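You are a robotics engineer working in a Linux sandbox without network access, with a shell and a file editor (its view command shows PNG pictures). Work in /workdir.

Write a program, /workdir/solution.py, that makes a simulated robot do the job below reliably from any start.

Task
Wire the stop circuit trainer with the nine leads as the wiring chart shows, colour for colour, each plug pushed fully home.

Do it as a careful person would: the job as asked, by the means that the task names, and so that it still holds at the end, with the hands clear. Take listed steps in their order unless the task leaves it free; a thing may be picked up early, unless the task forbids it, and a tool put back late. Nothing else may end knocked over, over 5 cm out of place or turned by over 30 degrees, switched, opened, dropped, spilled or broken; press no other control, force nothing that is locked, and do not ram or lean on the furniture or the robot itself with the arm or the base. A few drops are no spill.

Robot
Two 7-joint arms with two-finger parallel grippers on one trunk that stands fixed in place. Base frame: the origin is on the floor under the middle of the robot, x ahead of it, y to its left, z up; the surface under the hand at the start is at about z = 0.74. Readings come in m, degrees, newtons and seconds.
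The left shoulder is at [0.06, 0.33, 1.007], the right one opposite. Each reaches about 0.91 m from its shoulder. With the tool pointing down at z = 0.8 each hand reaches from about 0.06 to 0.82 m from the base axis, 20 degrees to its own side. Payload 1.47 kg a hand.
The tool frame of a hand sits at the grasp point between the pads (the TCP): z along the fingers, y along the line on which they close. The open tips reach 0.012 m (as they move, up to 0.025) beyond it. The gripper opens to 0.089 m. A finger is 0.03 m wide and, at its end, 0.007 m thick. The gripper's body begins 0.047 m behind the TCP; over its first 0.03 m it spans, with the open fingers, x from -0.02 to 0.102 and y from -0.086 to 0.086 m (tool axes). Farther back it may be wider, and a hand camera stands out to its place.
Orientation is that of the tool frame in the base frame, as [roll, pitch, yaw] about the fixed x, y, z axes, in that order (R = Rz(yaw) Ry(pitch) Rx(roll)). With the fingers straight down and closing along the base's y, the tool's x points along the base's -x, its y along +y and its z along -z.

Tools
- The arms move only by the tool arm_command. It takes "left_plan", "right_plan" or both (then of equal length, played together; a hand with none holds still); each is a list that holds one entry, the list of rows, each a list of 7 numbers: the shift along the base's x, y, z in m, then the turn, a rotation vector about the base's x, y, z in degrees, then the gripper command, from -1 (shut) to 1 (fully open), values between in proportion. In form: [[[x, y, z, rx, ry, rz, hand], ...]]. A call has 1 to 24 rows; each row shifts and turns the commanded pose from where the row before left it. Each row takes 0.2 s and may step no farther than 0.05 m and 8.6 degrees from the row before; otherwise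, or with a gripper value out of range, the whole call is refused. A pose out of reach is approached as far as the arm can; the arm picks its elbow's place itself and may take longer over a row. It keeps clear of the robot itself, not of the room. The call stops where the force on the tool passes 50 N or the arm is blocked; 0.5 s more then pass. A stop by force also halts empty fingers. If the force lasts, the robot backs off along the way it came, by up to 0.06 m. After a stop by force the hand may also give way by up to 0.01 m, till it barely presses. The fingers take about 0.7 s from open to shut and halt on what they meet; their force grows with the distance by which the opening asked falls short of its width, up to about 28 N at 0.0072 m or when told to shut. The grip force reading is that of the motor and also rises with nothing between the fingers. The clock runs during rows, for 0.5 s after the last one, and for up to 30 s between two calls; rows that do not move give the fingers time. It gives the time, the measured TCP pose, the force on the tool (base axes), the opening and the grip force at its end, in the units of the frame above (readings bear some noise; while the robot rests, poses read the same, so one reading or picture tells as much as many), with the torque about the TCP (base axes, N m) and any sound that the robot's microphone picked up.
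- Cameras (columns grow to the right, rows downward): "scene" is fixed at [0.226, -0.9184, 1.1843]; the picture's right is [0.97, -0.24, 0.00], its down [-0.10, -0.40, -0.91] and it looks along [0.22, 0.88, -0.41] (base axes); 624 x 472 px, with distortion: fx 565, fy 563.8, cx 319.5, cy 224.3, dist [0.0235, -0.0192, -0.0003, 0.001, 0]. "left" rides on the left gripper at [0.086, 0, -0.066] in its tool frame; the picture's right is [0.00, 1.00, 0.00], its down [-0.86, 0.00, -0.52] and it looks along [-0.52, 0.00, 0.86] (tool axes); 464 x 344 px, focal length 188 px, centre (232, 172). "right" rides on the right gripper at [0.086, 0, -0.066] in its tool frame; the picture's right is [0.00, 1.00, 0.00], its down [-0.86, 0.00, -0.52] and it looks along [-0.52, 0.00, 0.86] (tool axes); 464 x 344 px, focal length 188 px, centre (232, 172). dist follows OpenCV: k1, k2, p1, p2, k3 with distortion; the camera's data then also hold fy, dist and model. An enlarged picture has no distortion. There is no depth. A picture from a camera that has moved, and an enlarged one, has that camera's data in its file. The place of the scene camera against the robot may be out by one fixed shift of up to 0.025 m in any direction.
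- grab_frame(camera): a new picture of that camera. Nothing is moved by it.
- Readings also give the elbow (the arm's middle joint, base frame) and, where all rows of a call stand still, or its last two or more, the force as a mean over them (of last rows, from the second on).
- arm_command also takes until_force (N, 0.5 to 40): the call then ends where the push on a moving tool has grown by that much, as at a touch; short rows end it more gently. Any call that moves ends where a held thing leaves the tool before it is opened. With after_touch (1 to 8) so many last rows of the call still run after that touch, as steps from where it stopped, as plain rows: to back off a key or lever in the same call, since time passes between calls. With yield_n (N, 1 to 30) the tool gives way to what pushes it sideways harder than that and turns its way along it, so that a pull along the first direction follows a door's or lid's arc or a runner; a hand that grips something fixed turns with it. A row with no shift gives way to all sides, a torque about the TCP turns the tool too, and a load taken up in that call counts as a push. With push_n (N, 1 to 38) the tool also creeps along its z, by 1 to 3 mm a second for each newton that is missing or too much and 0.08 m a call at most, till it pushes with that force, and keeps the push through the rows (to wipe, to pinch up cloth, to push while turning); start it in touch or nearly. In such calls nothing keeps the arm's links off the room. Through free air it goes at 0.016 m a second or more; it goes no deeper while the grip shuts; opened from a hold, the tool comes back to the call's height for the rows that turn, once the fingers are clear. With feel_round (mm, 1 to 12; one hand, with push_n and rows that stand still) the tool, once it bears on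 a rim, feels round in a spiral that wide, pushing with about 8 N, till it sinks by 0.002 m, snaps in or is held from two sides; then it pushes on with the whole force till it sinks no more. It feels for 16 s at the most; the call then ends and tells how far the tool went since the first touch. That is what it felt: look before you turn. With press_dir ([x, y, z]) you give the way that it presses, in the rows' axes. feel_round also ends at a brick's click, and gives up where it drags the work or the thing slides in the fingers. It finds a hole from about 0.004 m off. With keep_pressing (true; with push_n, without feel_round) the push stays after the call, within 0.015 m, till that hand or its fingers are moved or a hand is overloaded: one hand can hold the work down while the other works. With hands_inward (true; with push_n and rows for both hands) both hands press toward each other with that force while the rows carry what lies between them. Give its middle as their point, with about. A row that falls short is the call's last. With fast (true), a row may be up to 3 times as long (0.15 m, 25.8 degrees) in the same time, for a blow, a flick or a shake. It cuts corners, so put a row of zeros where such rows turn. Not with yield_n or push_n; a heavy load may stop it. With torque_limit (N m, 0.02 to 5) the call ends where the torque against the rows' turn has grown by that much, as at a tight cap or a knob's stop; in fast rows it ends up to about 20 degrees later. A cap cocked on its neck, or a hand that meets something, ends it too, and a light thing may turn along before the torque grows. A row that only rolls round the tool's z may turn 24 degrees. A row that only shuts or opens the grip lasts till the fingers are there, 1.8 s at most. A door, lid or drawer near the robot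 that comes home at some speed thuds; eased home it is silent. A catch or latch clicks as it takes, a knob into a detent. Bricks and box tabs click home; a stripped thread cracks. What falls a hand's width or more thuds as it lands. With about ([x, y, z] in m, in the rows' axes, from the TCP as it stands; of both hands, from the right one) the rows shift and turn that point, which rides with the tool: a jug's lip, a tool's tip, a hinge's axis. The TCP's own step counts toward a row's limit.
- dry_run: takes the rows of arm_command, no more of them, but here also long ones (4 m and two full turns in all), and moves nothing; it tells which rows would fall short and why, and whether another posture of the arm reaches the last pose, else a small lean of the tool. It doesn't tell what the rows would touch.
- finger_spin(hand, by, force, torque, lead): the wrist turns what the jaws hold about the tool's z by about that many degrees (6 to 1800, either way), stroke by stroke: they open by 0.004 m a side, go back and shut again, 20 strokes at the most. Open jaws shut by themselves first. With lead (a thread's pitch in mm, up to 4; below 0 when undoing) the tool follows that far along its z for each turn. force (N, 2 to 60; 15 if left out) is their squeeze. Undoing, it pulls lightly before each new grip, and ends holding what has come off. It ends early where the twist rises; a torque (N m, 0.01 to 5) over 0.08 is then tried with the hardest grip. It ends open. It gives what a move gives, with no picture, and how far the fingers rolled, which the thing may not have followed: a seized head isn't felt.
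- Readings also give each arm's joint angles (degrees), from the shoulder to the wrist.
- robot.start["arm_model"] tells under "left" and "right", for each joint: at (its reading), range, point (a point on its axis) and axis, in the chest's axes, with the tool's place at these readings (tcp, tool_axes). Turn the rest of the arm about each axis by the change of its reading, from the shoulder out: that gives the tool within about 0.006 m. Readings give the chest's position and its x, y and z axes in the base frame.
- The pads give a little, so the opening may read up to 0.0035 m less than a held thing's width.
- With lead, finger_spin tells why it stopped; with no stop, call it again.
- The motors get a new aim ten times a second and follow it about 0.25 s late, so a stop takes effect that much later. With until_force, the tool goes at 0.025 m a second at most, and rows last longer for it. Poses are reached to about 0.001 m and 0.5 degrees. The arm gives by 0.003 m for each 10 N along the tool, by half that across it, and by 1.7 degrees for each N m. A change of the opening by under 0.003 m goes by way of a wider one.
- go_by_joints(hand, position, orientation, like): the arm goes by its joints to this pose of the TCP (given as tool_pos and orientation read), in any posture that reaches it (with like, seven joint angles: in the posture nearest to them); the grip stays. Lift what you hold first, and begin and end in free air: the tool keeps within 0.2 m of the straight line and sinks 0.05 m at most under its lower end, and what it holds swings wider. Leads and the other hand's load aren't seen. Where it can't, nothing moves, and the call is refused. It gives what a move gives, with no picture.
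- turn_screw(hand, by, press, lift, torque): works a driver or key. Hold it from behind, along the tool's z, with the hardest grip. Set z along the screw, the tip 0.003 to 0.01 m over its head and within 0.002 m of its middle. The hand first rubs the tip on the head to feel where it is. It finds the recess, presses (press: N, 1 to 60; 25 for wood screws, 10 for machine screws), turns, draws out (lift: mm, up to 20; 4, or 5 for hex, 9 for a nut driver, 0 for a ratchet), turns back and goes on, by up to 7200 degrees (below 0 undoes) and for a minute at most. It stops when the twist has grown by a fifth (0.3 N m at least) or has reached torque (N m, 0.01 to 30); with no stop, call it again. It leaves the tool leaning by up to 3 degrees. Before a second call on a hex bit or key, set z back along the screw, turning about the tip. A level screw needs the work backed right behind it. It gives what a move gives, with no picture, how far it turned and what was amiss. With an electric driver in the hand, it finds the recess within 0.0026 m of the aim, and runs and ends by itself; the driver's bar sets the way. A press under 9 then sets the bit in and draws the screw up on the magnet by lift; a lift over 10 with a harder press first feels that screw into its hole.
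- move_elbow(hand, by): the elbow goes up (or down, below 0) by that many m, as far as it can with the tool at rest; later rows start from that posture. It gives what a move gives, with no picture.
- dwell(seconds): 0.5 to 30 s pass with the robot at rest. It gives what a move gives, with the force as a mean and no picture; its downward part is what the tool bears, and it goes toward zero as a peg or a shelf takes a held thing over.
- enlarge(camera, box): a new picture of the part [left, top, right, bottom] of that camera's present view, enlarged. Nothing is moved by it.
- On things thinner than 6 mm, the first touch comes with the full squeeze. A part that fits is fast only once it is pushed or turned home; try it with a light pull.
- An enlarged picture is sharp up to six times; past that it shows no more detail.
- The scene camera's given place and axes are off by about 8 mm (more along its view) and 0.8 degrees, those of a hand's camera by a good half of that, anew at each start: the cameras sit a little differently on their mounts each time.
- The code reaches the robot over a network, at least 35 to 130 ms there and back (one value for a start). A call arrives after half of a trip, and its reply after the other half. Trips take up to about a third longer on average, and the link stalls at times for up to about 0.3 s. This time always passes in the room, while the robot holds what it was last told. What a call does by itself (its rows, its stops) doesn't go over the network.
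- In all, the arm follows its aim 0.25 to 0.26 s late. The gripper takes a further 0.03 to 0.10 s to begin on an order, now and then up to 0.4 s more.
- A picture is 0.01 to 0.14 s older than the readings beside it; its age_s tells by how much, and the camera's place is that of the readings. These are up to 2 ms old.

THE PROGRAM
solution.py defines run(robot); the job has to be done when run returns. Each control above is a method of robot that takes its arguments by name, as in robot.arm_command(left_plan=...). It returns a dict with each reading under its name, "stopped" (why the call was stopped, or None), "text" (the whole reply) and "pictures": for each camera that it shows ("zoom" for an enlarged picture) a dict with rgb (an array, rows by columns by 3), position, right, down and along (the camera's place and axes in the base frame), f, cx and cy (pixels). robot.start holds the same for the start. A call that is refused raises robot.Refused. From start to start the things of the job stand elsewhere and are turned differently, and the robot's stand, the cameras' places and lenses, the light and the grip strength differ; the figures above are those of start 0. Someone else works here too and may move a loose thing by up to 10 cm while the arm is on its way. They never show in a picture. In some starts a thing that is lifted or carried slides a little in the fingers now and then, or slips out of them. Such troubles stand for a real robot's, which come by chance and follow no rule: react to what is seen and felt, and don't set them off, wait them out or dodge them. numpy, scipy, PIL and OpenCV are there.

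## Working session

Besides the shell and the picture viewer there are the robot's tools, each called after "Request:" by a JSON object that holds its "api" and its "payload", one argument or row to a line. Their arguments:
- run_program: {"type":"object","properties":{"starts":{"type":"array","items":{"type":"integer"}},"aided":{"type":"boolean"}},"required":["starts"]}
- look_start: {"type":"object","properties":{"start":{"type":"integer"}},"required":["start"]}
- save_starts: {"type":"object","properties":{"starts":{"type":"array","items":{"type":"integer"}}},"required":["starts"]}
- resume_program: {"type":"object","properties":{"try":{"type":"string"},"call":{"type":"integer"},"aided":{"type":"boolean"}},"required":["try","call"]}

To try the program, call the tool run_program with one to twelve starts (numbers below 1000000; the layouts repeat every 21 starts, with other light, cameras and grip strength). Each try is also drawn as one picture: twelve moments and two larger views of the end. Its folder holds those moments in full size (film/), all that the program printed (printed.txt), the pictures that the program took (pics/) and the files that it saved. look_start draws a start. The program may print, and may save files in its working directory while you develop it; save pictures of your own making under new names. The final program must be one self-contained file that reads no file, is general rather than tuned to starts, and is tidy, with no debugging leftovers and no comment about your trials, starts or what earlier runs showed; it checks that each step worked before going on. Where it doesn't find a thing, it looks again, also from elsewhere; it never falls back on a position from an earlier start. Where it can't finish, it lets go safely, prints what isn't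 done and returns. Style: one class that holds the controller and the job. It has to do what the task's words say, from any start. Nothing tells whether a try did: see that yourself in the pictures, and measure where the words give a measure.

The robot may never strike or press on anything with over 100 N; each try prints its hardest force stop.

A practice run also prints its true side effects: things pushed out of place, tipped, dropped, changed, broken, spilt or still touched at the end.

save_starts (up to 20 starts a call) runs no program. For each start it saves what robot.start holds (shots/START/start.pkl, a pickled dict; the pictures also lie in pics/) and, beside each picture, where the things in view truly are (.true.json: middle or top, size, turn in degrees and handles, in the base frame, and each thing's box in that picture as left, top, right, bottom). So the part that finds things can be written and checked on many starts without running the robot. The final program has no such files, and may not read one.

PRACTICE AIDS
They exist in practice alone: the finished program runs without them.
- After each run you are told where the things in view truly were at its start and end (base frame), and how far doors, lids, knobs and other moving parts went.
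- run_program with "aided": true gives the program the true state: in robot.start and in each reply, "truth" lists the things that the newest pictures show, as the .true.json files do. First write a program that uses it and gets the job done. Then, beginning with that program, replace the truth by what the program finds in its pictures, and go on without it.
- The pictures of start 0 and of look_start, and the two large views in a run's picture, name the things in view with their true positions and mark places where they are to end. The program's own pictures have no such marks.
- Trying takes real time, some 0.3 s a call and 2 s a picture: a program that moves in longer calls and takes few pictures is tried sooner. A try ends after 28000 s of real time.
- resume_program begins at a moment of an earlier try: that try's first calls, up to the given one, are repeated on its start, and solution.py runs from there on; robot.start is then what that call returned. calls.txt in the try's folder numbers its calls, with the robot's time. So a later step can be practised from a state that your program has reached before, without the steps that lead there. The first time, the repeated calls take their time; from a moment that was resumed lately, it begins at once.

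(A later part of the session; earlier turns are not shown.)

```bash
cd /workdir; cat dev/core.py
```

```text
import cv2
import numpy as np
from scipy import linalg, ndimage, optimize
from scipy.spatial.transform import Rotation

cv2.setNumThreads(1)


class Core:
    HANDS = ("left", "right")
    SOCKETS = {
        "A": (0, 90), "C": (-40, 90), "B": (-80, 90), "D": (-120, 90),
        "E": (0, 0), "F": (-40, 0), "G": (-80, 0), "H": (-120, 0),
        "V+": (0, -85), "V-": (-40, -85), "IN": (-80, -85), "OUT": (-120, -85),
        "J": (0, -170), "M": (-40, -170), "P": (-120, -170),
        "K": (0, -225), "N": (-40, -225), "R": (-120, -225)}
    FACE = 0.0347
    RING = 0.00825
    WALL = 0.55
    EYE = np.array([0.0864, 0.0, -0.0662])
    EYE_AXES = np.array([[0, 1, 0], [-0.8558, 0, -0.5173], [-0.5173, 0, 0.8558]])
    SPAN, TIPS = 0.089, 0.0255

    def __init__(self, robot):
        self.robot = robot
        self.reading = robot.start
        self.model = robot.start["arm_model"]
        self.chest = np.array(robot.start["chest position"]), np.array(robot.start["chest axes"]).T
        self.sockets = {n: np.array([x / 1000, y / 1000, self.FACE]) for n, (x, y) in self.SOCKETS.items()}
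        self.mount = {h: np.zeros(9) for h in self.HANDS}
        self.bias = {h: np.zeros(3) for h in self.HANDS}
        self.eye = {h: self.EYE for h in self.HANDS}
        self.opening = {h: self.SPAN for h in self.HANDS}
        self.aim = {h: self.measured(h) for h in self.HANDS}
        self.wall, self.working, self.pops, self.touches = np.inf, None, 0, {}
        self.set_frame([0.0, 0.0, 0.74, 0.0])

    def note(self, *words):
        pass

    # ------------------------------------------------------------ frames and poses

    @staticmethod
    def unit(v):
        v = np.asarray(v, float)
        return v / (np.linalg.norm(v, axis=-1, keepdims=True) + 1e-12)

    @staticmethod
    def heading(yaw):
        return np.stack([np.cos(np.radians(yaw)), np.sin(np.radians(yaw)), np.zeros_like(yaw, float)], -1)

    @staticmethod
    def bearing(v):
        v = np.asarray(v)
        return np.degrees(np.arctan2(v[..., 1], v[..., 0]))

    @staticmethod
    def wrap(angle):
        return (angle + 180) % 360 - 180

    @staticmethod
    def corners(x, y, z):
        return np.array(np.meshgrid(x, y, z)).reshape(3, -1).T

    @staticmethod
    def axes(pose):
        """Tool axes of a pose (x, y, z, yaw of the camera's side, its lift, roll)."""
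        angles = np.asarray(pose, float)[..., 3:] * [1, -1, 1] + [0, 0, 180]
        return Rotation.from_euler("ZYX", angles, degrees=True).as_matrix()

    def set_frame(self, frame):
        """Work in the bench's frame: on the table under socket E, x toward the chart."""
        self.frame = np.array(frame, float)
        self.origin, self.turn = self.frame[:3], Rotation.from_euler("z", frame[3]).as_matrix()
        place, turn = self.turn.T @ (self.chest[0] - self.origin), self.turn.T @ self.chest[1]
        self.arms = {}
        for hand, m in self.model.items():
            axis = self.unit(m["axis"]) @ turn.T
            skew = np.array([np.cross(np.eye(3), a) for a in axis])
            self.arms[hand] = dict(
                at=np.radians(m["at"]), range=np.radians(m["range"]), point=np.array(m["point"]) @ turn.T + place,
                axis=axis, skew=skew, skew2=skew @ skew, tcp=turn @ m["tcp"] + place,
                tool=turn @ np.array(m["tool_axes"]).T)

    def measured(self, hand):
        turn = Rotation.from_euler("xyz", self.reading[hand + "_orientation"], degrees=True)
        return np.array(self.reading[hand + "_tool_pos"], float), turn.as_matrix()

    def to_pose(self, hand, place, turn):
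        yaw, tilt, roll = Rotation.from_matrix(self.turn.T @ turn).as_euler("ZYX", degrees=True)
        return np.r_[self.turn.T @ (place + self.bias[hand] - self.origin), yaw, -tilt, self.wrap(roll - 180)]

    def pose(self, hand):
        return self.to_pose(hand, *self.measured(hand))

    def aimed(self, hand):
        return self.to_pose(hand, *self.aim[hand])

    def joints(self, hand):
        return np.radians(self.reading[hand + "_joint angles"])

    def width(self, hand):
        return self.reading[hand + "_grip_width"]

    def force(self, hand):
        return self.turn.T @ self.reading[hand + "_wrist_force"]

    def other(self, hand):
        return self.HANDS[1 - self.HANDS.index(hand)]

    # ------------------------------------------------------------ kinematics

    def forward(self, hand, q):
        arm, n = self.arms[hand], len(q)
        turn, shift = np.broadcast_to(np.eye(3), (n, 3, 3)), np.zeros((n, 3))
        points, axes = np.empty((n, 7, 3)), np.empty((n, 7, 3))
        d = (q - arm["at"])[..., None, None]
        steps = np.eye(3) + np.sin(d) * arm["skew"] + (1 - np.cos(d)) * arm["skew2"]
        for j in range(7):
            points[:, j], axes[:, j] = turn @ arm["point"][j] + shift, turn @ arm["axis"][j]
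            turn = turn @ steps[:, j]
            shift = points[:, j] - turn @ arm["point"][j]
        return turn @ arm["tcp"] + shift, turn @ arm["tool"], points, axes

    def inverse(self, hand, place, turn, q, rounds, weight=np.ones(7)):
        """Least-motion steps toward the poses, as the arm's own controller takes them."""
        low, high = self.arms[hand]["range"].T
        for k in range(rounds + 1):
            p, r, points, axes = self.forward(hand, q)
            miss = np.hstack([place - p, np.cross(r, turn, axis=1).sum(2) / 2])
            if k == rounds:
                return q, np.linalg.norm(miss, axis=1) + (3 - (r * turn).sum((1, 2)) > 0.5)
            jac = np.concatenate([np.cross(axes, p[:, None] - points), axes], 2) * weight[:, None]
            step = weight * (jac @ np.linalg.solve(jac.swapaxes(1, 2) @ jac + 1e-4 * np.eye(6), miss[..., None]))[..., 0]
            q = np.clip(q + step / np.maximum(1, np.abs(step).max(1, keepdims=True) / 0.4), low, high)

    def balls(self, hand, q):
        """The arm and the gripper's body as balls: centres (n, m, 3) and radii."""
        tcp, tool, p, a = self.forward(hand, q)
        side = a[:, 3] * 0.06 * np.sign(np.cross(p[:, 3] - p[:, 1], p[:, 5] - p[:, 3]) * a[:, 3]).sum(1, keepdims=True).clip(-1, 1)
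        mix = lambda i, j, t: p[:, i] * (1 - t) + p[:, j] * t
        housing = p[:, 5] + 0.11 * a[:, 5] + 0.04 * self.unit([0, 1, 0] - a[:, 5] * a[:, 5, 1:2])
        parts = [(mix(1, 3, 0.5), 0.065), (p[:, 3], 0.06), (p[:, 3] + side, 0.06), (p[:, 3] - side, 0.05),
                 (mix(3, 5, 0.33), 0.085), (mix(3, 5, 0.66), 0.07), (p[:, 5], 0.085), (housing, 0.025), (p[:, 6], 0.055)]
        parts += [(tcp + tool @ c, r) for c, r in (
            ((0, 0, -0.12), 0.05), ((0, 0.03, -0.07), 0.03), ((0, -0.03, -0.07), 0.03), ((0.088, 0, -0.075), 0.026))]
        return np.stack([c for c, _ in parts], 1), np.array([r for _, r in parts])

    def room_gap(self, points):
        """Distance of points from the table, the wall and the chart."""
        x, y, z = np.moveaxis(points, -1, 0)
        return np.minimum(np.minimum(z, self.wall - y), self.chart_gap(points))

    def chart_gap(self, points):
        if not np.isfinite(self.wall):
            return np.full(points.shape[:-1], np.inf)
        return (0.30 - points[..., 0]) * 0.9 + points[..., 2] * 0.42

    def strain(self, hand, q, beside=True):
        """How awkward postures are; 1 and more is not to be used."""
        low, high = self.arms[hand]["range"].T
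        centres, radii = self.balls(hand, q)
        gap = (self.room_gap(centres) - radii).min(1)
        for owner, first, size in ((hand, 8, 0.092), (self.other(hand), 0, 0.115 + 0.1 * centres[..., 2].clip(0, 0.3))):
            offset = centres - self.arms[owner]["point"][0]
            column = np.hypot(np.linalg.norm(offset[..., :2], axis=2), offset[..., 2].clip(0)) - radii - size
            gap = np.minimum(gap, column[:, first:].min(1))
        if beside:
            theirs, sizes = self.balls(self.other(hand), self.joints(self.other(hand))[None])
            apart = np.linalg.norm(centres[:, :, None] - theirs[0], axis=3) - radii[:, None] - sizes
            gap = np.minimum(gap, apart.min((1, 2)) - 0.02)
        slack = np.degrees(np.minimum(q - low, high - q))
        worst = np.stack([(0.035 - gap) / 0.03, (45 - slack[:, [0, 1, 2, 4, 6]].min(1)) / 30,
                          (20 - slack[:, 3]) / 25, (22 - np.degrees(q[:, 5])) / 14, (55 - np.degrees(q[:, 3])) / 20])
        return worst.max(0).clip(0)

    def walk(self, hand, q, paths):
        """The postures that paths (n, k, 6) lead through from postures q, and by how much they fall short."""
        for a, b in zip(paths.swapaxes(0, 1)[:-1], paths.swapaxes(0, 1)[1:]):
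            n = int(np.ceil(max(np.abs(b - a)[:, :3].max() / 0.06, np.abs(b - a)[:, 3:].max() / 15, 1)))
            for k in range(1, n + 1):
                pose = a + (b - a) * k / n
                q, miss = self.inverse(hand, pose[:, :3], self.axes(pose), q, 3)
                yield q, miss

    def follow(self, hand, q, paths, beside=True):
        """Play paths from postures q; gives the last postures and the worst strain."""
        worst = np.zeros(len(paths))
        for q, miss in self.walk(hand, q, paths):
            worst = np.maximum(worst, self.strain(hand, q, beside) + 9 * (miss > 0.004))
        return q, worst

    def meets_wall(self, hand, path):
        """Whether the arm would come against the wall on a path."""
        now = self.joints(hand)[None]
        centres, radii = self.balls(hand, np.vstack([now, *(q for q, _ in self.walk(hand, now, path[None]))]))
        gaps = (self.wall - centres[..., 1] - radii).min(1)
        return gaps.min() < min(0, gaps[0] - 0.005)

    def plan(self, hand, paths, beside=True):
        """For each path (n, k, 6) the posture to begin it in that is least awkward all along, and its strain."""
        arm, swings = self.arms[hand], np.radians([0, -25, 25, -55, 55])
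        many, swing = np.repeat(paths, len(swings), 0), np.tile(swings, len(paths))
        first = many[:, 0]
        q = np.zeros((len(many), 7)) + np.radians([0, 5, 0, 120, 0, 55, 0])
        q[:, 0] = (np.radians(self.bearing(first[:, :3] - arm["point"][0])) + self.frame[3]) * arm["axis"][0, 2]
        _, tool, _, axes = self.forward(hand, q)
        q[:, 6] = np.radians(self.wrap(first[:, 3] - self.bearing(tool[:, :, 0])) * np.sign(axes[:, 6, 2])).clip(-2.8, 2.8)
        q[:, 0], q[:, 2] = q[:, 0] - swing, swing
        q, miss = self.inverse(hand, first[:, :3], self.axes(first), q, 14, np.array([1.0, 1, 0, 1, 1, 1, 1]))
        strain = np.maximum(self.strain(hand, q, beside) + 9 * (miss > 0.002), self.follow(hand, q, many, beside)[1])
        best = (strain + 0.15 * np.abs(swing)).reshape(len(paths), -1).argmin(1) + len(swings) * np.arange(len(paths))
        return q[best], strain[best]

    def postures(self, hand, poses, beside=True):
        return self.plan(hand, np.array(poses, float).reshape(-1, 1, 6), beside)

    def unwound(self, hand, poses):
        """The present aim and the poses, each with its yaw taken the short way from the one before."""
        path = np.vstack([self.aimed(hand), np.reshape(poses, (-1, 6))])
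        path[:, 3] = np.unwrap(path[:, 3], period=360)
        return path

    def foresee(self, hand, poses):
        """The posture in which straight moves through the poses would end, and whether they are safe."""
        now = self.joints(hand)[None]
        (q,), (strain,) = self.follow(hand, now, self.unwound(hand, poses)[None])
        return q, strain < max(1, self.strain(hand, now)[0] + 0.1)

    # ------------------------------------------------------------ motion

    def command(self, hand, rows, **options):
        """Play rows, and keep track of the pose that the arm now aims for; false if they were cut short."""
        self.reading = self.robot.arm_command(**{hand + "_plan": [rows]}, **options)
        self.pops += "pop" in self.reading["text"]
        (place, turn), (now, turned) = self.aim[hand], self.measured(hand)
        places = np.cumsum([place] + [row[:3] for row in rows], 0)
        if self.reading["stopped"] or "out of reach" in self.reading["text"]:
            line = np.linspace(places[:-1], places[1:], 30).reshape(-1, 3)
            nearest = line[np.linalg.norm(line - now, axis=1).argmin()]
            self.aim[hand] = nearest if "row's line" in self.reading["text"] else now, turned
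            return False
        for row in rows:
            turn = Rotation.from_rotvec(row[3:6], degrees=True).as_matrix() @ turn
        trust = 0.15 * (not any(rows[-1][:6]) and np.linalg.norm(self.force(hand)) < 2.5)
        turn = Rotation.from_rotvec(trust * Rotation.from_matrix(turned @ turn.T).as_rotvec()).as_matrix() @ turn
        self.aim[hand] = places[-1] + trust * (now - places[-1]), turn
        return True

    def move(self, hand, poses=(), opening=None, step=0.045, turn=8.0, rest=0, **options):
        """Straight moves through the poses; false if they were cut short."""
        if opening is not None:
            self.opening[hand] = opening
        grip = float(np.clip(2 * self.opening[hand] / self.SPAN - 1, -1, 1))
        path, rows = self.unwound(hand, poses), []
        if np.ptp(path[:, :3], axis=0).max() > 0.04 and self.meets_wall(hand, path):
            self.note("WALL", path[[0, -1]])
            self.lift_elbow(hand)
            if self.meets_wall(hand, path):
                self.note("WALL still")
                return False
        for last, pose in zip(path, path[1:]):
            n = int(np.ceil(max(np.linalg.norm((pose - last)[:3]) / step, np.linalg.norm((pose - last)[3:]) / turn, 1)))
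            turns = Rotation.from_matrix(self.turn @ self.axes(np.linspace(last, pose, n + 1)))
            for spin in (turns[1:] * turns[:-1].inv()).as_rotvec(degrees=True):
                scale = min(1.0, 8.55 / (np.linalg.norm(spin) + 1e-9))
                rows.append([*(self.turn @ (pose - last)[:3] / n).tolist(), *(spin * scale).tolist(), grip])
        rows += [[0.0] * 6 + [grip]] * (rest or not rows)
        return all(self.command(hand, rows[k:k + 24], **options) for k in range(0, len(rows), 24))

    def lift_elbow(self, hand):
        try:
            self.reading = self.robot.move_elbow(hand=hand, by=0.15)
        except self.robot.Refused as refusal:
            self.note("elbow refused", refusal)

    def rise(self, hand, by, **options):
        return abs(by) < 1e-4 or self.move(hand, self.aimed(hand) + [0, 0, by, 0, 0, 0], **options)

    def feel_top(self, hand, top):
        """How far above the pose top the shut fingers meet something; -1 if they meet nothing."""
        free = self.move(hand, top - [0, 0, 0.005, 0, 0, 0], step=0.002, until_force=2)
        return -1 if free else self.pose(hand)[2] - top[2]

    def travel(self, hand, poses, **options):
        """A move that is checked against the arm's limits and the room first."""
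        return self.foresee(hand, poses)[1] and self.move(hand, poses, **options)

    def jump(self, hand, q):
        """Go by the joints to a posture."""
< truncated lines 291-328 >
...f.note("roundabout", strain)
        return strain.min() < 1 and self.glide(hand, vias[np.argmin(strain.clip(0.5))], 0.15)

    def reach(self, hand, pose, q=None, sag=0.12, step=0.045):
        """Bring the hand through free air to a pose, in a good posture."""
        if q is None:
            (q,), (strain,) = self.postures(hand, pose)
            if strain >= 1:
                return False
        end, safe = self.foresee(hand, pose)
        if not safe or np.abs(end - q).max() > 0.3:
            if not self.glide(hand, q, sag) and sag > 0.1 and self.roundabout(hand, q):
                self.glide(hand, q, sag)
        return self.travel(hand, pose, step=step, rest=1)

    # ------------------------------------------------------------ cameras

    def eye_pose(self, eye, yaw, tilt):
        """The pose that puts the camera at eye."""
        pose = np.array([0, 0, 0, yaw, tilt, 0], float)
        pose[:3] = eye - self.axes(pose) @ self.EYE
        return pose

    def camera(self, view):
        """Place and axes (rows: right, down, along) of a view's camera, as calibrated."""
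        axes, mount = np.array([view["right"], view["down"], view["along"]]), self.mount[view["hand"]]
        place = view["position"] + mount[:3] @ axes + mount[6:]
        return self.turn.T @ (place - self.origin), Rotation.from_rotvec(mount[3:6]).as_matrix() @ axes @ self.turn

    def matrix(self, view):
        place, axes = self.camera(view)
        lens = np.array([[view["f"], 0, view["cx"] - 0.5], [0, view["f"], view["cy"] - 0.5], [0, 0, 1]])
        return lens @ np.c_[axes, -axes @ place]

    def project(self, view, points):
        m = self.matrix(view)
        p = np.asarray(points) @ m[:, :3].T + m[:, 3]
        return p[..., :2] / np.maximum(p[..., 2:], 1e-3)

    def picture(self, hand, box):
        """An enlarged picture of a part of the hand camera's view."""
        view = dict(self.robot.enlarge(camera=hand, box=[int(round(b)) for b in box])["pictures"]["zoom"])
        view.update(hand=hand, tool=self.measured(hand), width=self.width(hand))
        return view

    def look(self, hand, point, span):
        """A picture about span wide of what lies round the point."""
        lens, pose = self.lens[hand], self.pose(hand)
        seen = self.EYE_AXES @ ((point - pose[:3]) @ self.axes(pose) - self.eye[hand])
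        size = 2 * np.array([lens["cx"], lens["cy"]])
        half = size / 2 * np.clip(lens["f"] * span / seen[2] / size[0], 1 / 6, 1)
        middle = np.clip(size / 2 + lens["f"] * seen[:2] / seen[2], half, size - half)
        return self.picture(hand, np.r_[middle - half, middle + half])

    def flatten(self, view, image, z, corner, shape, pitch):
        """What the view shows of a level plane; rows run along x and columns along y."""
        plane = np.array([[0, pitch, corner[0]], [pitch, 0, corner[1]], [0, 0, z], [0, 0, 1]])
        return cv2.warpPerspective(image, self.matrix(view) @ plane, (shape[1], shape[0]),
                                   flags=cv2.INTER_LINEAR | cv2.WARP_INVERSE_MAP)

    @staticmethod
    def sample(image, pixels):
        flat = pixels.reshape(-1, 2)
        values = ndimage.map_coordinates(image, [flat[:, 1], flat[:, 0]], output=np.float32, order=1, cval=np.nan)
        return values.reshape(pixels.shape[:-1])

    # ------------------------------------------------------------ the trainer

    def find_trainer(self, views):
        """Match the pattern of sockets to the dark rings in the views, and set the frame by it."""
        pitch, corner, shape = 0.002, np.array([0.1, -0.7]), (330, 700)
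        offsets = np.array(list(self.sockets.values()))[:, :2]
        radius = np.hypot(*np.mgrid[-8:9, -8:9]) * pitch
        inner, outer = (np.exp(-((radius - r) / 0.0015) ** 2) for r in (0.005, 0.0115))
        rings = np.zeros(shape, np.float32)
        for view in views:
            grey = self.flatten(view, view["rgb"][..., 1].astype(np.float32), self.FACE, corner, shape, pitch)
            dark, light = (cv2.filter2D(grey, -1, k / k.sum()) for k in (inner, outer))
            dullest = cv2.erode(cv2.blur(grey, (2, 2)), (np.abs(radius - 0.012) < 0.001).astype(np.uint8))
            rings = np.maximum(rings, np.clip((light - dark) / (light + 20), 0, 0.4) * (dullest > 0.3 * light))
        rings = cv2.GaussianBlur(cv2.dilate(rings, np.ones((3, 3))), (0, 0), 1)
        padded, best = np.pad(rings, 150), (0,)
        for yaw in np.radians(np.arange(-40, 40.1, 1.25)):
            cells = np.round(offsets @ [[np.cos(yaw), np.sin(yaw)], [-np.sin(yaw), np.cos(yaw)]] / pitch).astype(int) + 150
            score = sum(padded[i:i + shape[0], j:j + shape[1]] for i, j in cells) / len(cells)
            if score.max() > best[0]:
                best = score.max(), corner + pitch * np.array(np.unravel_index(score.argmax(), shape)), yaw
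        self.note("trainer", best)
        if best[0] < 0.2:
            return False
        self.set_frame([*best[1], self.origin[2], best[2]])
        return True

    def ring(self, view, centre, search):
        """The pixel at the middle of the socket's ring that lies near centre, or None."""
        grey = view["rgb"][..., 1]
        spokes = self.heading(np.arange(0, 360, 11.25))
        if search:
            grid = np.mgrid[-search:search:21j, -search:search:21j, 0:1].reshape(3, -1).T + centre
            dark, light = (self.sample(grey, self.project(view, grid[:, None] + r * spokes[::2]))
                           for r in (self.RING - 0.002, self.RING + 0.0015))
            centre = grid[np.argmax(np.nan_to_num(np.sort(light - dark, 1)[:, :12].mean(1)))]
        radii = self.RING + np.linspace(-0.0024, 0.0018, 29)
        for _ in range(2):
            profile = self.sample(grey, self.project(view, centre + spokes[:, None] * radii[:, None]))
            if np.isnan(profile).any():
                return None
            dark, light = np.median(profile[:, 0]), np.median(profile[:, -1])
            clean = (profile[:, -1] > 0.8 * light) & (profile[:, 0] < dark + 0.25 * (light - dark))
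            if clean.sum() < 24 or dark > 0.6 * light:
                return None
            edge = radii[-1] - np.trapezoid(((profile - dark) / (light - dark)).clip(0, 1), radii)
            fit = np.linalg.lstsq(np.c_[spokes[:, :2], np.ones(len(spokes))][clean], edge[clean], rcond=None)[0]
            centre = centre + [fit[0], fit[1], 0]
        return self.project(view, centre)

    def calibrate(self, views, search):
        """Fit the cameras' mounts and the bench's frame to the sockets that the views show."""
        places = np.array(list(self.sockets.values()))
        found = [[(p, self.ring(v, p, search)) for p in places] for v in views]
        found = [(v, np.array([p for p, u in f if u is not None]), np.array([u for _, u in f if u is not None]))
                 for v, f in zip(views, found) if sum(u is not None for _, u in f) >= 3]
        frame, offsets = self.frame.copy(), {hand: self.offsets([v for v in views if v["hand"] == hand]) for hand in self.HANDS}
        unbiased = np.concatenate([np.r_[np.zeros(6), -offsets[hand][1]] for hand in self.HANDS])

        def misses(x):
            self.mount = dict(zip(self.HANDS, (x[:18] + unbiased).reshape(2, 9)))
            self.origin, self.turn = frame[:3] + x[18:21], Rotation.from_euler("z", frame[3] + x[21]).as_matrix()
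            seen = [(self.project(v, p) - u).ravel() * np.linalg.norm(p[0] - self.camera(v)[0]) / v["f"] for v, p, u in found]
            return np.concatenate(seen + [x[:18] * np.tile([0.03] * 3 + [0.015] * 3 + [0.1] * 3, 2)]) * 1000

        first = np.r_[np.r_[self.mount["left"], self.mount["right"]] - unbiased, np.zeros(4)]
        fit = optimize.least_squares(misses, first, loss="soft_l1", f_scale=0.2, x_scale=0.01)
        errors = np.abs(misses(fit.x)[:-18])
        self.set_frame(frame + fit.x[18:])
        for hand, (eye, shift) in offsets.items():
            bias, felt = self.mount[hand][6:] + shift, np.zeros(3)
            if hand in self.touches:
                felt[2] = self.origin[2] + self.FACE + self.TIPS - self.touches[hand] - bias[2]
            self.eye[hand], self.bias[hand] = eye + self.mount[hand][:3] @ self.EYE_AXES + felt, bias + felt
        self.note("calibrated", [len(p) for _, p, _ in found], found and np.median(errors), self.frame, self.mount, self.bias, self.eye)
        return bool(found) and np.median(errors) < 0.4, [v for v, _, _ in found]

    def offsets(self, views):
        """Split the places given for a hand's camera into its place on the tool and a shift that is fixed in the room."""
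        rows = [np.c_[v["tool"][1] @ self.EYE_AXES[2], np.eye(3)] for v in views] + [0.01 * np.eye(4)]
        rest = [v["position"] - v["tool"][0] - v["tool"][1] @ self.EYE for v in views] + [np.zeros(4)]
        fit = np.linalg.lstsq(np.vstack(rows), np.concatenate(rest), rcond=None)[0]
        return self.EYE + fit[0] * self.EYE_AXES[2], fit[1:]

    def feel_face(self, hand):
        """Note at what height the shut fingers meet the panel; the lowest of some places, as a cable may lie on one."""
        heights = []
        for x, y in ((-0.1, 0.035), (-0.03, -0.042), (-0.1, -0.118)):
            top = np.array([x, y, self.FACE + self.TIPS, 0, 0, 0])
            if self.reach(hand, top + [0, 0, 0.07, 0, 0, 0]):
                self.move(hand, opening=0.0)
                if self.move(hand, top + [0, 0, 0.012, 0, 0, 0], until_force=3) and -1 < self.feel_top(hand, top) < 0.005:
                    heights.append(self.measured(hand)[0][2])
                self.move(hand, top + [0, 0, 0.07, 0, 0, 0])
        self.move(hand, opening=self.SPAN)
        self.note("face", hand, np.array(heights) + self.bias[hand][2] - self.origin[2] - self.FACE - self.TIPS)
        if heights:
            self.touches[hand] = np.mean([z for z in heights if z < min(heights) + 0.0006])

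    def folding(self, hand):
        """The pose ahead of the shoulder from which the arm is folded back over it, and the folded pose."""
        shoulder, inward = self.arms[hand]["point"][0], -1 if hand == "left" else 1
        return np.array([np.r_[shoulder + [0.38, 0.05 * inward, 0.05], 0, 5, 0], np.r_[shoulder + [0.08, 0.01 * inward, 0.36], 0, 42, 0]])

    def park(self, hand):
        """Fold the arm back, out of the other's way; by rows, as going by the joints may swing the elbow wide there."""
        ready, folded = self.folding(hand)
        if np.linalg.norm((self.pose(hand) - folded)[:3]) > 0.05:
            self.rise(hand, max(0, 0.15 - self.pose(hand)[2]), until_force=8)
            if self.reach(hand, ready, self.plan(hand, np.array([[ready, folded]]), False)[0][0]):
                self.travel(hand, folded)

    def engage(self, hand):
        """Make room for this hand's work, and unfold its arm."""
        if self.working != hand:
            self.park(self.other(hand))
            self.working = hand
        ready, folded = self.folding(hand)
        if np.linalg.norm((self.pose(hand) - folded)[:3]) < 0.05:
            self.travel(hand, ready)

    def viewpoints(self, hand, centre, span):
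        """Poses from which the hand's camera sees a place from four sides, with their postures, and how far from ideal they are."""
        height = np.clip(0.16 + 0.32 * span, 0.22, 0.33)
        inward = self.unit((self.arms[hand]["point"][0] - centre) * [1, 1, 0])
        shifts, yaws = self.corners((0, 0.05, 0.1, -0.05, -0.1), (0, 70, -70) if span < 0.3 else (0,), (0,)).T[:2]
        poses = []
        for side in self.heading(np.array([90, 0, -90, 180])):
            for shift, yaw in zip(shifts, yaws):
                offset = 0.42 * height * side + shift * inward
                tilt = 12 - np.degrees(np.arctan2(offset @ self.heading(yaw), height))
                poses.append(self.eye_pose(centre + offset + [0, 0, height], yaw, tilt))
        q, strain = self.postures(hand, np.array(poses), False)
        twisted = (np.abs(q[:, 2]) > 0.3) | (np.abs(q[:, 4]) > 0.5)
        unfit = (strain >= 1) | (q[:, 3] > np.radians(np.where(twisted, 163, 170)))
        costs = (strain.clip(0.6) / 10 - 0.06 + 9 * unfit).reshape(4, -1) + np.abs(shifts) + 0.03 * (yaws != 0)
        best = costs.argmin(1) + len(shifts) * np.arange(4)
        return [(poses[k], q[k]) for k in best if not unfit[k]], costs.min(1).clip(0, 0.25).sum()

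    def inspect(self, centre, span, favourite):
        """Pictures of a place from several sides, by the favourite hand unless the other sees it much better."""
        options = {hand: self.viewpoints(hand, centre, span) for hand in self.HANDS}
        views = []
        for hand in sorted(self.HANDS, key=lambda h: options[h][1] + 0.16 * (h != favourite)):
            stops = options[hand][0]
            if stops and len(views) < 3:
                self.engage(hand)
                if self.opening[hand] < self.SPAN:
                    self.move(hand, opening=self.SPAN)
                first = np.argmin([np.abs(pose - self.pose(hand))[:3].sum() for pose, _ in stops])
                views += [self.look(hand, centre, span) for pose, q in stops[first:] + stops[:first] if self.reach(hand, pose, q)]
        return views

    def set_up(self):
        """Find the trainer, then calibrate both hand cameras on its sockets; gives the pictures taken."""
        self.lens = {h: self.robot.start["pictures"][h] for h in self.HANDS}
        views = [dict(self.lens[h], hand=h) for h in self.HANDS]
        for y in (None, self.pose("right")[1], -0.4, -0.15):
            if y is not None and self.reach("right", self.eye_pose([0.36, y, 0.42], 0, 22)):
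                views.append(self.picture("right", (0, 0, 464, 344)))
            if self.find_trainer(views):
                break
        else:
            return []
        self.wall, views = self.WALL, []
        middle = np.array([-0.06, -0.07, self.FACE])
        for hand, side in zip(self.HANDS, (0.1, -0.2)):
            self.engage(hand)
            towards = self.bearing(middle - self.arms[hand]["point"][0])
            for yaw, tilt, far in ((-110, -18, 0.27), (-55, 25, 0.22), (55, 5, 0.2), (110, -18, 0.27)):
                pose = np.array([0, 0, 0, towards + yaw, tilt, 0])
                sight = self.axes(pose) @ [-0.3, 0, 0.954]
                pose = self.eye_pose(middle - far * sight, pose[3], tilt)
                if pose[2] > 0.09 and self.reach(hand, pose):
                    views.append(self.look(hand, middle, 0.36))
            for x, y, z, tilt in ((-0.12, 0.12, 0.2, 10), (0.04, 0.0, 0.2, 10), (-0.12, -0.12, 0.2, 10), (-0.2, 0.0, 0.3, 10)):
                if self.reach(hand, self.eye_pose(middle + [x + 0.06, y + side / 2 + 0.035, z], 0, tilt)):
                    views.append(self.look(hand, middle, 0.36))
            if self.calibrate(views, 0.012)[0]:
                self.feel_face(hand)
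        good, views = self.calibrate(views, 0.003)
        return views if good else []
```

```bash
cd /workdir; sed -n 288,332p dev/core.py
```

```text
    def jump(self, hand, q):
        """Go by the joints to a posture."""
        (place,), (turn,), _, _ = self.forward(hand, q[None])
        place, turn = self.turn @ place + self.origin - self.bias[hand], self.turn @ turn
        try:
            self.reading = self.robot.go_by_joints(
                hand=hand, position=place.tolist(), like=np.degrees(q).tolist(),
                orientation=Rotation.from_matrix(turn).as_euler("xyz", degrees=True).tolist())
        except self.robot.Refused as refusal:
            self.note("jump refused", refusal, np.degrees([self.joints(hand), q]).round())
            return False
        self.pops += "pop" in self.reading["text"]
        stopped = self.reading["stopped"]
        self.aim[hand] = self.measured(hand) if stopped else (place, turn)
        return not stopped

    def glide(self, hand, q, sag):
        """Go by the joints to a posture in legs that keep the tool within sag of a straight line."""
        between = np.linspace(self.joints(hand), q, 13)
        places, turns, _, _ = self.forward(hand, between)
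        line = np.linspace(places[0], places[-1], 13)
        between = self.inverse(hand, line, turns, between, 8)[0]
        for legs in (1, 2, 3, 4, 6):
            stops = between[::12 // legs]
            way = np.linspace(stops[:-1], stops[1:], 12 // legs, endpoint=False).swapaxes(0, 1).reshape(-1, 7)
            off, strain = self.forward(hand, way)[0] - line[:-1], self.strain(hand, way)
            if np.abs(off).max() < sag and off[:, 2].min() > -0.02 and strain.max() < max(1.2, strain[0] + 0.1):
                if all(self.jump(hand, stop) for stop in stops[1:]):
                    return True
                if self.reading["stopped"] or np.abs(self.joints(hand) - stops[0]).max() > 0.1:
                    break
        return False

    def roundabout(self, hand, q):
        """Go to an easy posture on the way to another."""
        (place,), (turn,), _, _ = self.forward(hand, (self.joints(hand) + q)[None] / 2)
        shoulder = self.arms[hand]["point"][0]
        ways = self.heading(self.bearing(place - shoulder) + np.array([0, -20, 20, -40, 40]))
        vias, strain = self.postures(hand, [np.r_[(shoulder + 0.42 * way)[:2], 0.32, self.bearing(turn[:, 0]), 0, 0] for way in ways])
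        self.note("roundabout", strain)
        return strain.min() < 1 and self.glide(hand, vias[np.argmin(strain.clip(0.5))], 0.15)

    def reach(self, hand, pose, q=None, sag=0.12, step=0.045):
        """Bring the hand through free air to a pose, in a good posture."""
```

```bash
cd /workdir; sed -n 1,270p dev/see.py
```

```text
from core import *
import itertools
from scipy.spatial import cKDTree
from types import SimpleNamespace as Record


class See(Core):
    COLOURS = ("yellow", "green", "blue", "red", "black")
    CHROMA = ((0.17, -1.3, 0.42), (-0.75, -0.6, 0.33), (-0.35, 0.62, 0.3), (1.15, -0.12, 0.33))
    HUES = ((0.2, -1), (-0.75, -0.65), (-0.4, 0.9), (1, -0.05))
    PANEL = (-0.150, 0.050, -0.255, 0.165, 0.0347)
    RAIL = (0.099, 0.121, -0.365, 0.275, 0.022)
    TABS = (-0.080, -0.020, -0.276, 0.186, 0.005)
    STOP = (-0.067, -0.033, 0.118, 0.152, 0.052)
    LAMP = (-0.099, -0.073, -0.227, -0.201, 0.042)
    TABLE = (-0.185, 0.33, -0.64, 0.55)
    PROFILE = np.array([(0, 5.3), (0.7, 6), (28, 6), (30, 4.6)]) / 1000
    BARREL, LENGTH, OUTLET, LEAD = 0.030, 0.048, 0.021, 0.395
    CELL, STEP = 0.002, 0.005

    # ------------------------------------------------------------ what a picture shows

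    def floor(self, points, margin=0.0):
        """Height of the fixed surface under points."""
        height = np.zeros(np.shape(points)[:-1])
        for x0, x1, y0, y1, top in (self.TABS, self.RAIL, self.PANEL, self.LAMP, self.STOP):
            x, y = points[..., 0], points[..., 1]
            height = np.where((x > x0 - margin) & (x < x1 + margin) & (y > y0 - margin) & (y < y1 + margin), top, height)
        return height

    def outline(self, view, points, grow=0):
        """The mask of the points' convex hull in the view."""
        mask = np.zeros(view["rgb"].shape[:2], np.uint8)
        hull = cv2.convexHull((self.project(view, points).clip(-2e4, 2e4) * 16).astype(np.int32))
        cv2.fillConvexPoly(mask, hull, 1, shift=4)
        return (cv2.dilate(mask, np.ones((2 * grow + 1,) * 2, np.uint8)) if grow else mask) > 0

    def backdrop(self, view):
        """For each pixel the point of the fixed scene that it looks at, and whether that is an upright side."""
        eye, axes = self.camera(view)
        rows, columns = view["rgb"].shape[:2]
        u, v = (np.arange(columns) + 0.5 - view["cx"]) / view["f"], (np.arange(rows) + 0.5 - view["cy"]) / view["f"]
        ray = (axes[0, :, None, None] * u + axes[1, :, None, None] * v[:, None] + axes[2, :, None, None]).astype(np.float32)
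        inverse = 1 / np.where(np.abs(ray) < 1e-6, 1e-6, ray)
        x, y, z = eye.tolist()
        far, side = np.where(ray[2] < -0.05, -z * inverse[2], 9), np.zeros((rows, columns), bool)
        for x0, x1, y0, y1, top in (self.RAIL, self.PANEL):
            a, b, c, d = (x0 - x) * inverse[0], (x1 - x) * inverse[0], (y0 - y) * inverse[1], (y1 - y) * inverse[1]
            wall, lid = np.maximum(np.minimum(a, b), np.minimum(c, d)), (top - z) * inverse[2]
            enter = np.maximum(wall, lid)
            hit = (enter < np.minimum(np.maximum(a, b), np.maximum(c, d))) & (enter < far) & (lid > 0)
            far, side = np.where(hit, enter, far), np.where(hit, wall > lid, side)
        return eye.astype(np.float32)[:, None, None] + far * ray, side

    def study(self, view):
        """Add to a view how like each lead colour its pixels are, and what hides them."""
        if "like" in view:
            return view
        rgb = cv2.GaussianBlur(view["rgb"] * self.balance[view["hand"]], (0, 0), 0.5) + 4
        (x, y, z), side = self.backdrop(view)
        scale = view["f"] / self.camera(view)[0][2]
        spread = lambda mask, m: cv2.dilate(mask.astype(np.uint8), np.ones((2 * int(m * scale + 1) + 1,) * 2, np.uint8)) > 0
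        face, rail = ~side & (z > 0.03), ~side & (z > 0.01) & (z < 0.03)
        hand, pose = np.zeros_like(side), self.to_pose(view["hand"], *view["tool"])
        gap, tips = view["width"] / 2 - 0.0005, self.tips(view["width"])
        for sign in (1, -1):
            for thick, low, high in ((0.008, -0.016, tips + 0.0005), (0.015, -0.03, tips - 0.009), (0.045, -0.045, tips - 0.036)):
                box = self.corners((-0.0155, 0.0155), (sign * gap, sign * (gap + thick)), (low, high))
                hand |= self.outline(view, pose[:3] + box @ self.axes(pose).T, 2)
        hand |= self.outline(view, pose[:3] + self.corners((-0.02, 0.03), (-0.05, 0.05), (-0.047,)) @ self.axes(pose).T, 2)
        a, b = (1.12 * np.log((rgb[..., k] + 13) / (rgb[..., 1] + 13)) for k in (0, 2))
        along = np.array([(a * p + b * q) / (p * p + q * q) for p, q, _ in self.CHROMA])
        nearest = np.argmax(along * np.hypot(*np.array(self.CHROMA, np.float32).T[:2])[:, None, None], 0)
        along[0] -= 0.13 * spread(face & (y > 0.052), 0.001)
        like = [np.clip(0.5 + (along[k] - least) / 0.2, 0, 1) * (nearest == k) for k, (*_, least) in enumerate(self.CHROMA)]
        like = list(np.maximum(like, self.streaks(rgb, 2 * int(0.005 * scale + 1) + 1, spread(face & (y > 0.052), 0.003))))
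        grey, tinted = rgb.max(2), np.max(like, 0)
        table = (z < 0.001) & (x > self.TABLE[0]) & (x < 0.29) & (y > self.TABLE[2]) & (y < self.TABLE[3])
        plain = ~hand & (tinted < 0.1)
        murky = spread(side | ((x > self.TABS[0]) & (x < self.TABS[1]) & (y > self.TABS[2] - 0.002) & (y < self.TABS[3] + 0.002) & table), 0.0012)
        murky |= spread(~(table | face | rail), 0.001) | spread(table, 0.0003) & spread(rail | face, 0.0003)
        murky |= rail & (np.hypot(x - 0.11, (y + 0.045) % 0.034 - 0.017) < 0.0045)
        murky |= face & (cv2.remap(self.print, (y - self.PANEL[2]) * 2000, (x - self.PANEL[0]) * 2000, cv2.INTER_NEAREST) > 0)
        floors = [m & plain & ~murky for m in (table, rail, face)]
        levels = [(m.sum() * weight, np.percentile(grey[m], 80) / k if m.any() else 150)
                  for m, k, weight in zip(floors, (1, 0.7, 1.35), (1, 0.1, 1))]
        on_table, _, on_face = (np.float32(level if count > 2000 else max(levels)[1]) for count, level in levels)
        grey = grey / np.where(face, on_face, on_table)
        warmth = cv2.GaussianBlur(a - b, (0, 0), 0.8)
        cold, warm = ((np.median(warmth[m]) - warmth) / 0.16 * k if m.any() else 0 * warmth for m, k in zip(floors, (1, -1)))
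        dark = 0.5 + (0.75 - grey) * 2
        for ground, hue, level in ((floors[0], cold, 0.6), (floors[1], warm, 0.65)):
            groove, hollow = (self.dip(grey, ground, 2 * int(m * scale + 1) + 1) for m in (0.003, 0.009))
            dark = np.where(ground, 0.3 * hue.clip(-0.5, 1) + 0.6 * (level - grey) + 0.5 * groove + 0.55 * hollow, dark)
        like.append(np.clip(3 * dark - 1, 0, 1) * (tinted < 0.1) * (1 - cv2.dilate(tinted, np.ones((3, 3), np.uint8))))
        metal = np.where(table & ~murky, cold.clip(0, 1), np.nan)
        hidden = np.where(hand | (x > 0.315) & spread(plain & (warmth < np.median(warmth[table] if table.any() else 0) - 0.08), 0.012), 9, z)
        for k, (x0, x1, y0, y1, top) in ((3, self.STOP), (1, self.LAMP)):
            rim = self.heading(np.arange(0, 360, 30)) * (x1 - x0) / 2 + [(x0 + x1) / 2, (y0 + y1) / 2, 0]
            mask = self.outline(view, np.vstack([rim + [0, 0, top], rim + [0, 0, self.FACE]]))
            hidden[spread(mask, 0.001) & spread((like[k] > 0.1) | (like[4] > 0.1), 0.0005)] = 9
        view.update(like=np.array(like, np.float32), hidden=hidden.astype(np.float32), murky=murky, face=face,
                    grey=grey, metal=metal.astype(np.float32), scale=scale, eye=self.camera(view)[0], lens=self.matrix(view))
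        return view

    def streaks(self, rgb, size, yellow_field):
        """How like each colour thin lines are, which blur has mixed with the plain ground round them."""
        ground = cv2.medianBlur(rgb.clip(0, 255).astype(np.uint8), size).astype(np.float32)
        share = cv2.GaussianBlur((rgb - ground) / (ground + 13), (0, 0), 0.6)
        plain = np.abs(np.log((ground[..., ::2] + 13) / (ground[..., 1:2] + 13))).max(2) < 0.33
        hues = self.unit(np.array(self.HUES, np.float32))
        along = np.moveaxis((share[..., ::2] - share[..., 1:2]) @ hues.T, 2, 0)
        along[0] *= ~yellow_field
        like = np.clip(0.5 + (along - np.array([0.2, 0.11, 0.12, 0.16], np.float32)[:, None, None]) / 0.08, 0, 1)
        return like * (along == along.max(0)) * (plain & (share.min(2) < -0.08))

    @staticmethod
    def dip(grey, ground, size):
        """How much darker pixels are than the ground on both sides of them."""
        kernel = np.ones((size, size), np.uint8)
        light = cv2.erode(np.where(ground, cv2.dilate(grey * ground, kernel), np.float32(9)), kernel)
        return 1 - grey / np.maximum(light, grey)

    def learn_print(self, views):
        """Balance the cameras' colours on the panel, and map its print, which is not to be taken for the black lead."""
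        self.print, self.balance, layers = np.zeros((400, 840), np.uint8), {}, []
        for hand in self.HANDS:
            flat = [self.flatten(v, v["rgb"], self.FACE, (-0.14, -0.24), (60, 90), 0.003) for v in views if v["hand"] == hand]
            pixels = np.vstack([[100, 100, 100], *(f[f[..., 1] > 60] for f in flat)])
            self.balance[hand] = (np.median(pixels[:, 1:2] / pixels.clip(1), 0) * [1.01, 1, 0.96]).astype(np.float32)
        for view in (self.study(dict(v)) for v in views):
            shown = np.where((view["hidden"] < 1) & (view["like"][1:4].max(0) < 0.3), view["grey"], np.nan)
            layer = self.flatten(view, shown.astype(np.float32), self.FACE, self.PANEL[::2], self.print.shape, 0.0005)
            layers.append(np.where(layer > 0, layer, np.nan))
        grey = np.nanmedian(layers + [np.ones(self.print.shape)], 0)
        dark = grey < 0.8 * cv2.morphologyEx(grey, cv2.MORPH_CLOSE, np.ones((45, 45), np.uint8))
        self.print = cv2.dilate(dark.astype(np.uint8), cv2.getStructuringElement(cv2.MORPH_ELLIPSE, (5, 5)))

    def tips(self, width):
        """How far the finger tips reach beyond the TCP."""
        return float(np.interp(width, (0.025, 0.04, 0.06, 0.089), (self.TIPS, 0.0245, 0.0215, 0.0128)))

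    def read(self, view, image, points, outside=0.0):
        """Values of an image of the view at points of the room."""
        p = points.reshape(-1, 3) @ view["lens"][:, :3].T + view["lens"][:, 3]
        u = np.pad((p[:, :2] / np.maximum(p[:, 2:], 1e-3)).astype(np.float32), ((0, -len(p) % 64), (0, 0)))
        values = cv2.remap(image, u.reshape(-1, 64, 2), None, cv2.INTER_LINEAR, borderValue=outside)
        return values.ravel()[:len(p)].reshape(points.shape[:-1])

    def evidence(self, view, colour, points):
        """How like the colour the view is at points, and whether it can tell."""
        key = "blind", colour
        if key not in view:
            blind = np.delete(view["like"][:4], [colour] * (colour < 4), 0).max(0)
            view[key] = np.maximum(blind, view["murky"] if colour == 4 else view["like"][4] * ~view["murky"])
        sure = (self.read(view, view["hidden"], points, 9.0) < points[..., 2] + 0.002) & (self.read(view, view[key], points) < 0.5)
        return self.read(view, view["like"][colour], points), sure

    # ------------------------------------------------------------ the leads in space

    def carve(self, views, low, high, top=0.11):
        """Count for each cell of a box the views that show each colour there, and those that show none."""
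        low = np.r_[np.maximum(low[:2], (-0.22, -0.65)), 0.0015]
        shape = (np.r_[np.minimum(high[:2], (0.37, 0.55)), top] - low) / self.CELL
        votes = np.zeros(np.ceil(shape[[2, 0, 1]]).astype(int), np.int32)
        for view in map(self.study, views):
            grow = np.ones((2 * int(0.0006 * view["scale"] + 0.6) + 1,) * 2, np.uint8)
            hits = view["like"] > 0.5
            hits[4] &= ~view["murky"]
            hits = np.array([cv2.dilate(hit.astype(np.uint8), grow) for hit in hits], np.int32)
            coloured = hits[:4].any(0)
            code = (hits << 4 * np.arange(5, dtype=np.int32)[:, None, None]).sum(0, np.int32)
            code += (~coloured & (hits[4] == 0)) * np.int32(1 << 20)
            code += (~coloured & (hits[4] == 0) & ~view["murky"]) * np.int32(1 << 24)
            rays = np.linalg.solve(view["lens"][:, :3], self.corners((0, 464), (0, 344), (1,)).T).T
            for k, plane in enumerate(votes):
                z = low[2] + k * self.CELL
                seen = (view["eye"] + rays * ((z - view["eye"][2]) / np.minimum(rays[:, 2:], -0.1)) - low)[:, :2] / self.CELL
                (i0, j0), (i1, j1) = seen.min(0).clip(0, plane.shape).astype(int), seen.max(0).clip(0, plane.shape).astype(int)
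                if i1 > i0 and j1 > j0:
                    if z < 0.06:
                        shown = code * (view["hidden"] < z + 0.0005)
                    level = [[0, self.CELL, low[0] + i0 * self.CELL], [self.CELL, 0, low[1] + j0 * self.CELL], [0, 0, z], [0, 0, 1]]
                    plane[i0:i1, j0:j1] += cv2.warpPerspective(shown, view["lens"] @ level, (j1 - j0, i1 - i0),
                                                               flags=cv2.INTER_NEAREST | cv2.WARP_INVERSE_MAP)
        scene = Record(views=views, low=low, votes=votes, points=[], plugs=[])
        cells = np.argwhere((votes & 0xEEEEE) > 0)
        points = low + cells[:, [1, 2, 0]] * self.CELL
        for colour in range(5):
            hits, misses = self.tally(votes[tuple(cells.T)], colour)
            there = (hits >= 2 + 4 * misses) & (points[:, 2] > self.floor(points, -0.001))
            if colour == 4:
                there &= (hits >= 3) & (points[:, 2] > self.floor(points, 0.002) + 0.0012)
                there[there] = cKDTree(np.vstack(scene.points + [[9, 9, 9]])).query(points[there], distance_upper_bound=0.0035)[0] > 1
            scene.points.append(points[there])
        return scene

    @staticmethod
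    def tally(votes, colour):
        return (votes >> 4 * colour) & 15, (votes >> (24 if colour == 4 else 20)) & 15

    def poll(self, scene, colour, points):
        """The views for and against the colour at points."""
        cells = np.round((points - scene.low) / self.CELL).astype(int)[..., [2, 0, 1]]
        inside = ((cells >= 0) & (cells < scene.votes.shape)).all(-1)
        votes = scene.votes[tuple(np.moveaxis(cells * inside[..., None], -1, 0))]
        return self.tally(votes * inside, colour)

    def across(self, axis):
        """Two directions square to the axis and to each other, the first one level."""
        first = self.unit(np.cross(axis + [1e-6, 0, 0], [0, 0, 1]))
        return first, np.cross(first, axis)

    def contour(self, eye, rear, axis):
        """Points and normals of a barrel's outline as seen from eye."""
        side = self.unit(np.cross(axis, rear - eye))
        sides = np.repeat([side, -side], 8, 0)
        points = [rear + np.tile(np.linspace(0.002, 0.027, 8), 2)[:, None] * axis + 0.006 * sides]
        normals = [sides]
        for end, angles in ((0, -np.radians([25, 50, 70, 90, 110, 130, 155])), (self.BARREL, np.radians([20, 40, 60, 120, 140, 160]))):
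            normal = np.outer(np.cos(angles), side) + np.outer(np.sin(angles), np.cross(self.unit(rear + end * axis - eye), side))
            radial = normal - np.outer(normal @ axis, axis)
            s, r = self.PROFILE[np.argmax(np.c_[normal @ axis, np.linalg.norm(radial, axis=1)] @ self.PROFILE.T, 1)].T
            points.append(rear + s[:, None] * axis + r[:, None] * self.unit(radial))
            normals.append(normal)
        return np.vstack(points), np.vstack(normals)

    def fit_barrel(self, views, colour, rear, axis, bands=(0.004, 0.003, 0.002, 0.002), prior=None):
        """Fit a barrel's outline to the edges in the views; gives its pose and how well it is borne out."""
        first, prior = np.r_[rear + 0.015 * axis, axis], np.diag([0.05] * 3 + [0.001] * 3) if prior is None else prior
        for band in bands:
            rows, offsets, tested, centre = [np.zeros((0, 6))], [[]], 0, rear + 0.015 * axis
            for view in views:
                points, normals = self.contour(view["eye"], rear, axis)
                like, sure = self.evidence(view, colour, points[:, None] + normals[:, None] * np.linspace(-band, band, 13)[:, None])
                sure = sure[:, 3:].all(1)
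                like = np.maximum.accumulate(like[:, ::-1], 1)[:, ::-1]
                good = sure & (like[:, 0] > 0.7) & (like[:, -1] < 0.35)
                tested += sure.sum()
                offsets.append((np.trapezoid(like, dx=band / 6) - band)[good])
                rows.append(np.c_[normals, normals * ((points - centre) @ axis)[:, None]][good])
            rows, offsets, step = np.vstack(rows), np.concatenate(offsets), np.zeros(6)
            if len(offsets) < 6:
                return rear, axis, 0.0, 0
            hold = np.vstack([prior, np.r_[0, 0, 0, axis]])
            pull = np.r_[prior @ (first - np.r_[centre, axis]), 0]
            for _ in range(3):
                weight = 1 / np.sqrt(1 + ((offsets - rows @ step) / (0.2 * band)) ** 2)
                step = np.linalg.lstsq(np.vstack([rows * weight[:, None], hold]), np.r_[offsets * weight, pull], rcond=None)[0]
            axis = self.unit(axis + step[3:])
            rear = centre + step[:3] - 0.015 * axis
        borne = (np.abs(offsets - rows @ step) < 0.0009).sum()
        return rear, axis, borne / max(tested, 1), borne

    def support(self, views, colour, points):
        """Mean likeness to the colour at points, over the views that can tell."""
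        like, sure = np.moveaxis(np.array([self.evidence(v, colour, points) for v in views]), 1, 0)
        return ((like * sure).sum(0) + 0.1) / (sure.sum(0) + 0.3)

    def complete_plug(self, views, colour, rear, axis):
        """Tell a barrel's pin end by its outlet and its pin."""
        options = []
        for rear, axis in ((rear, axis), (rear + self.BARREL * axis, -axis)):
            first, second = self.across(axis)
            angles = np.radians(np.arange(0, 360, 10))[:, None]
            ways = np.cos(angles) * first + np.sin(angles) * second
            r, s = np.mgrid[0.008:0.0141:0.002, -0.0018:0.002:0.0018].reshape(2, -1)[..., None]
            points = rear + (self.OUTLET + s) * axis + r * ways[:, None]
            outlet = (self.support(views, colour, points) * (points[..., 2] > self.floor(points) - 0.001)).mean(1)
            beside = self.support(views, colour, rear + (self.OUTLET + 3 * s[::3]) * axis + r[::3] * ways[:, None])
```

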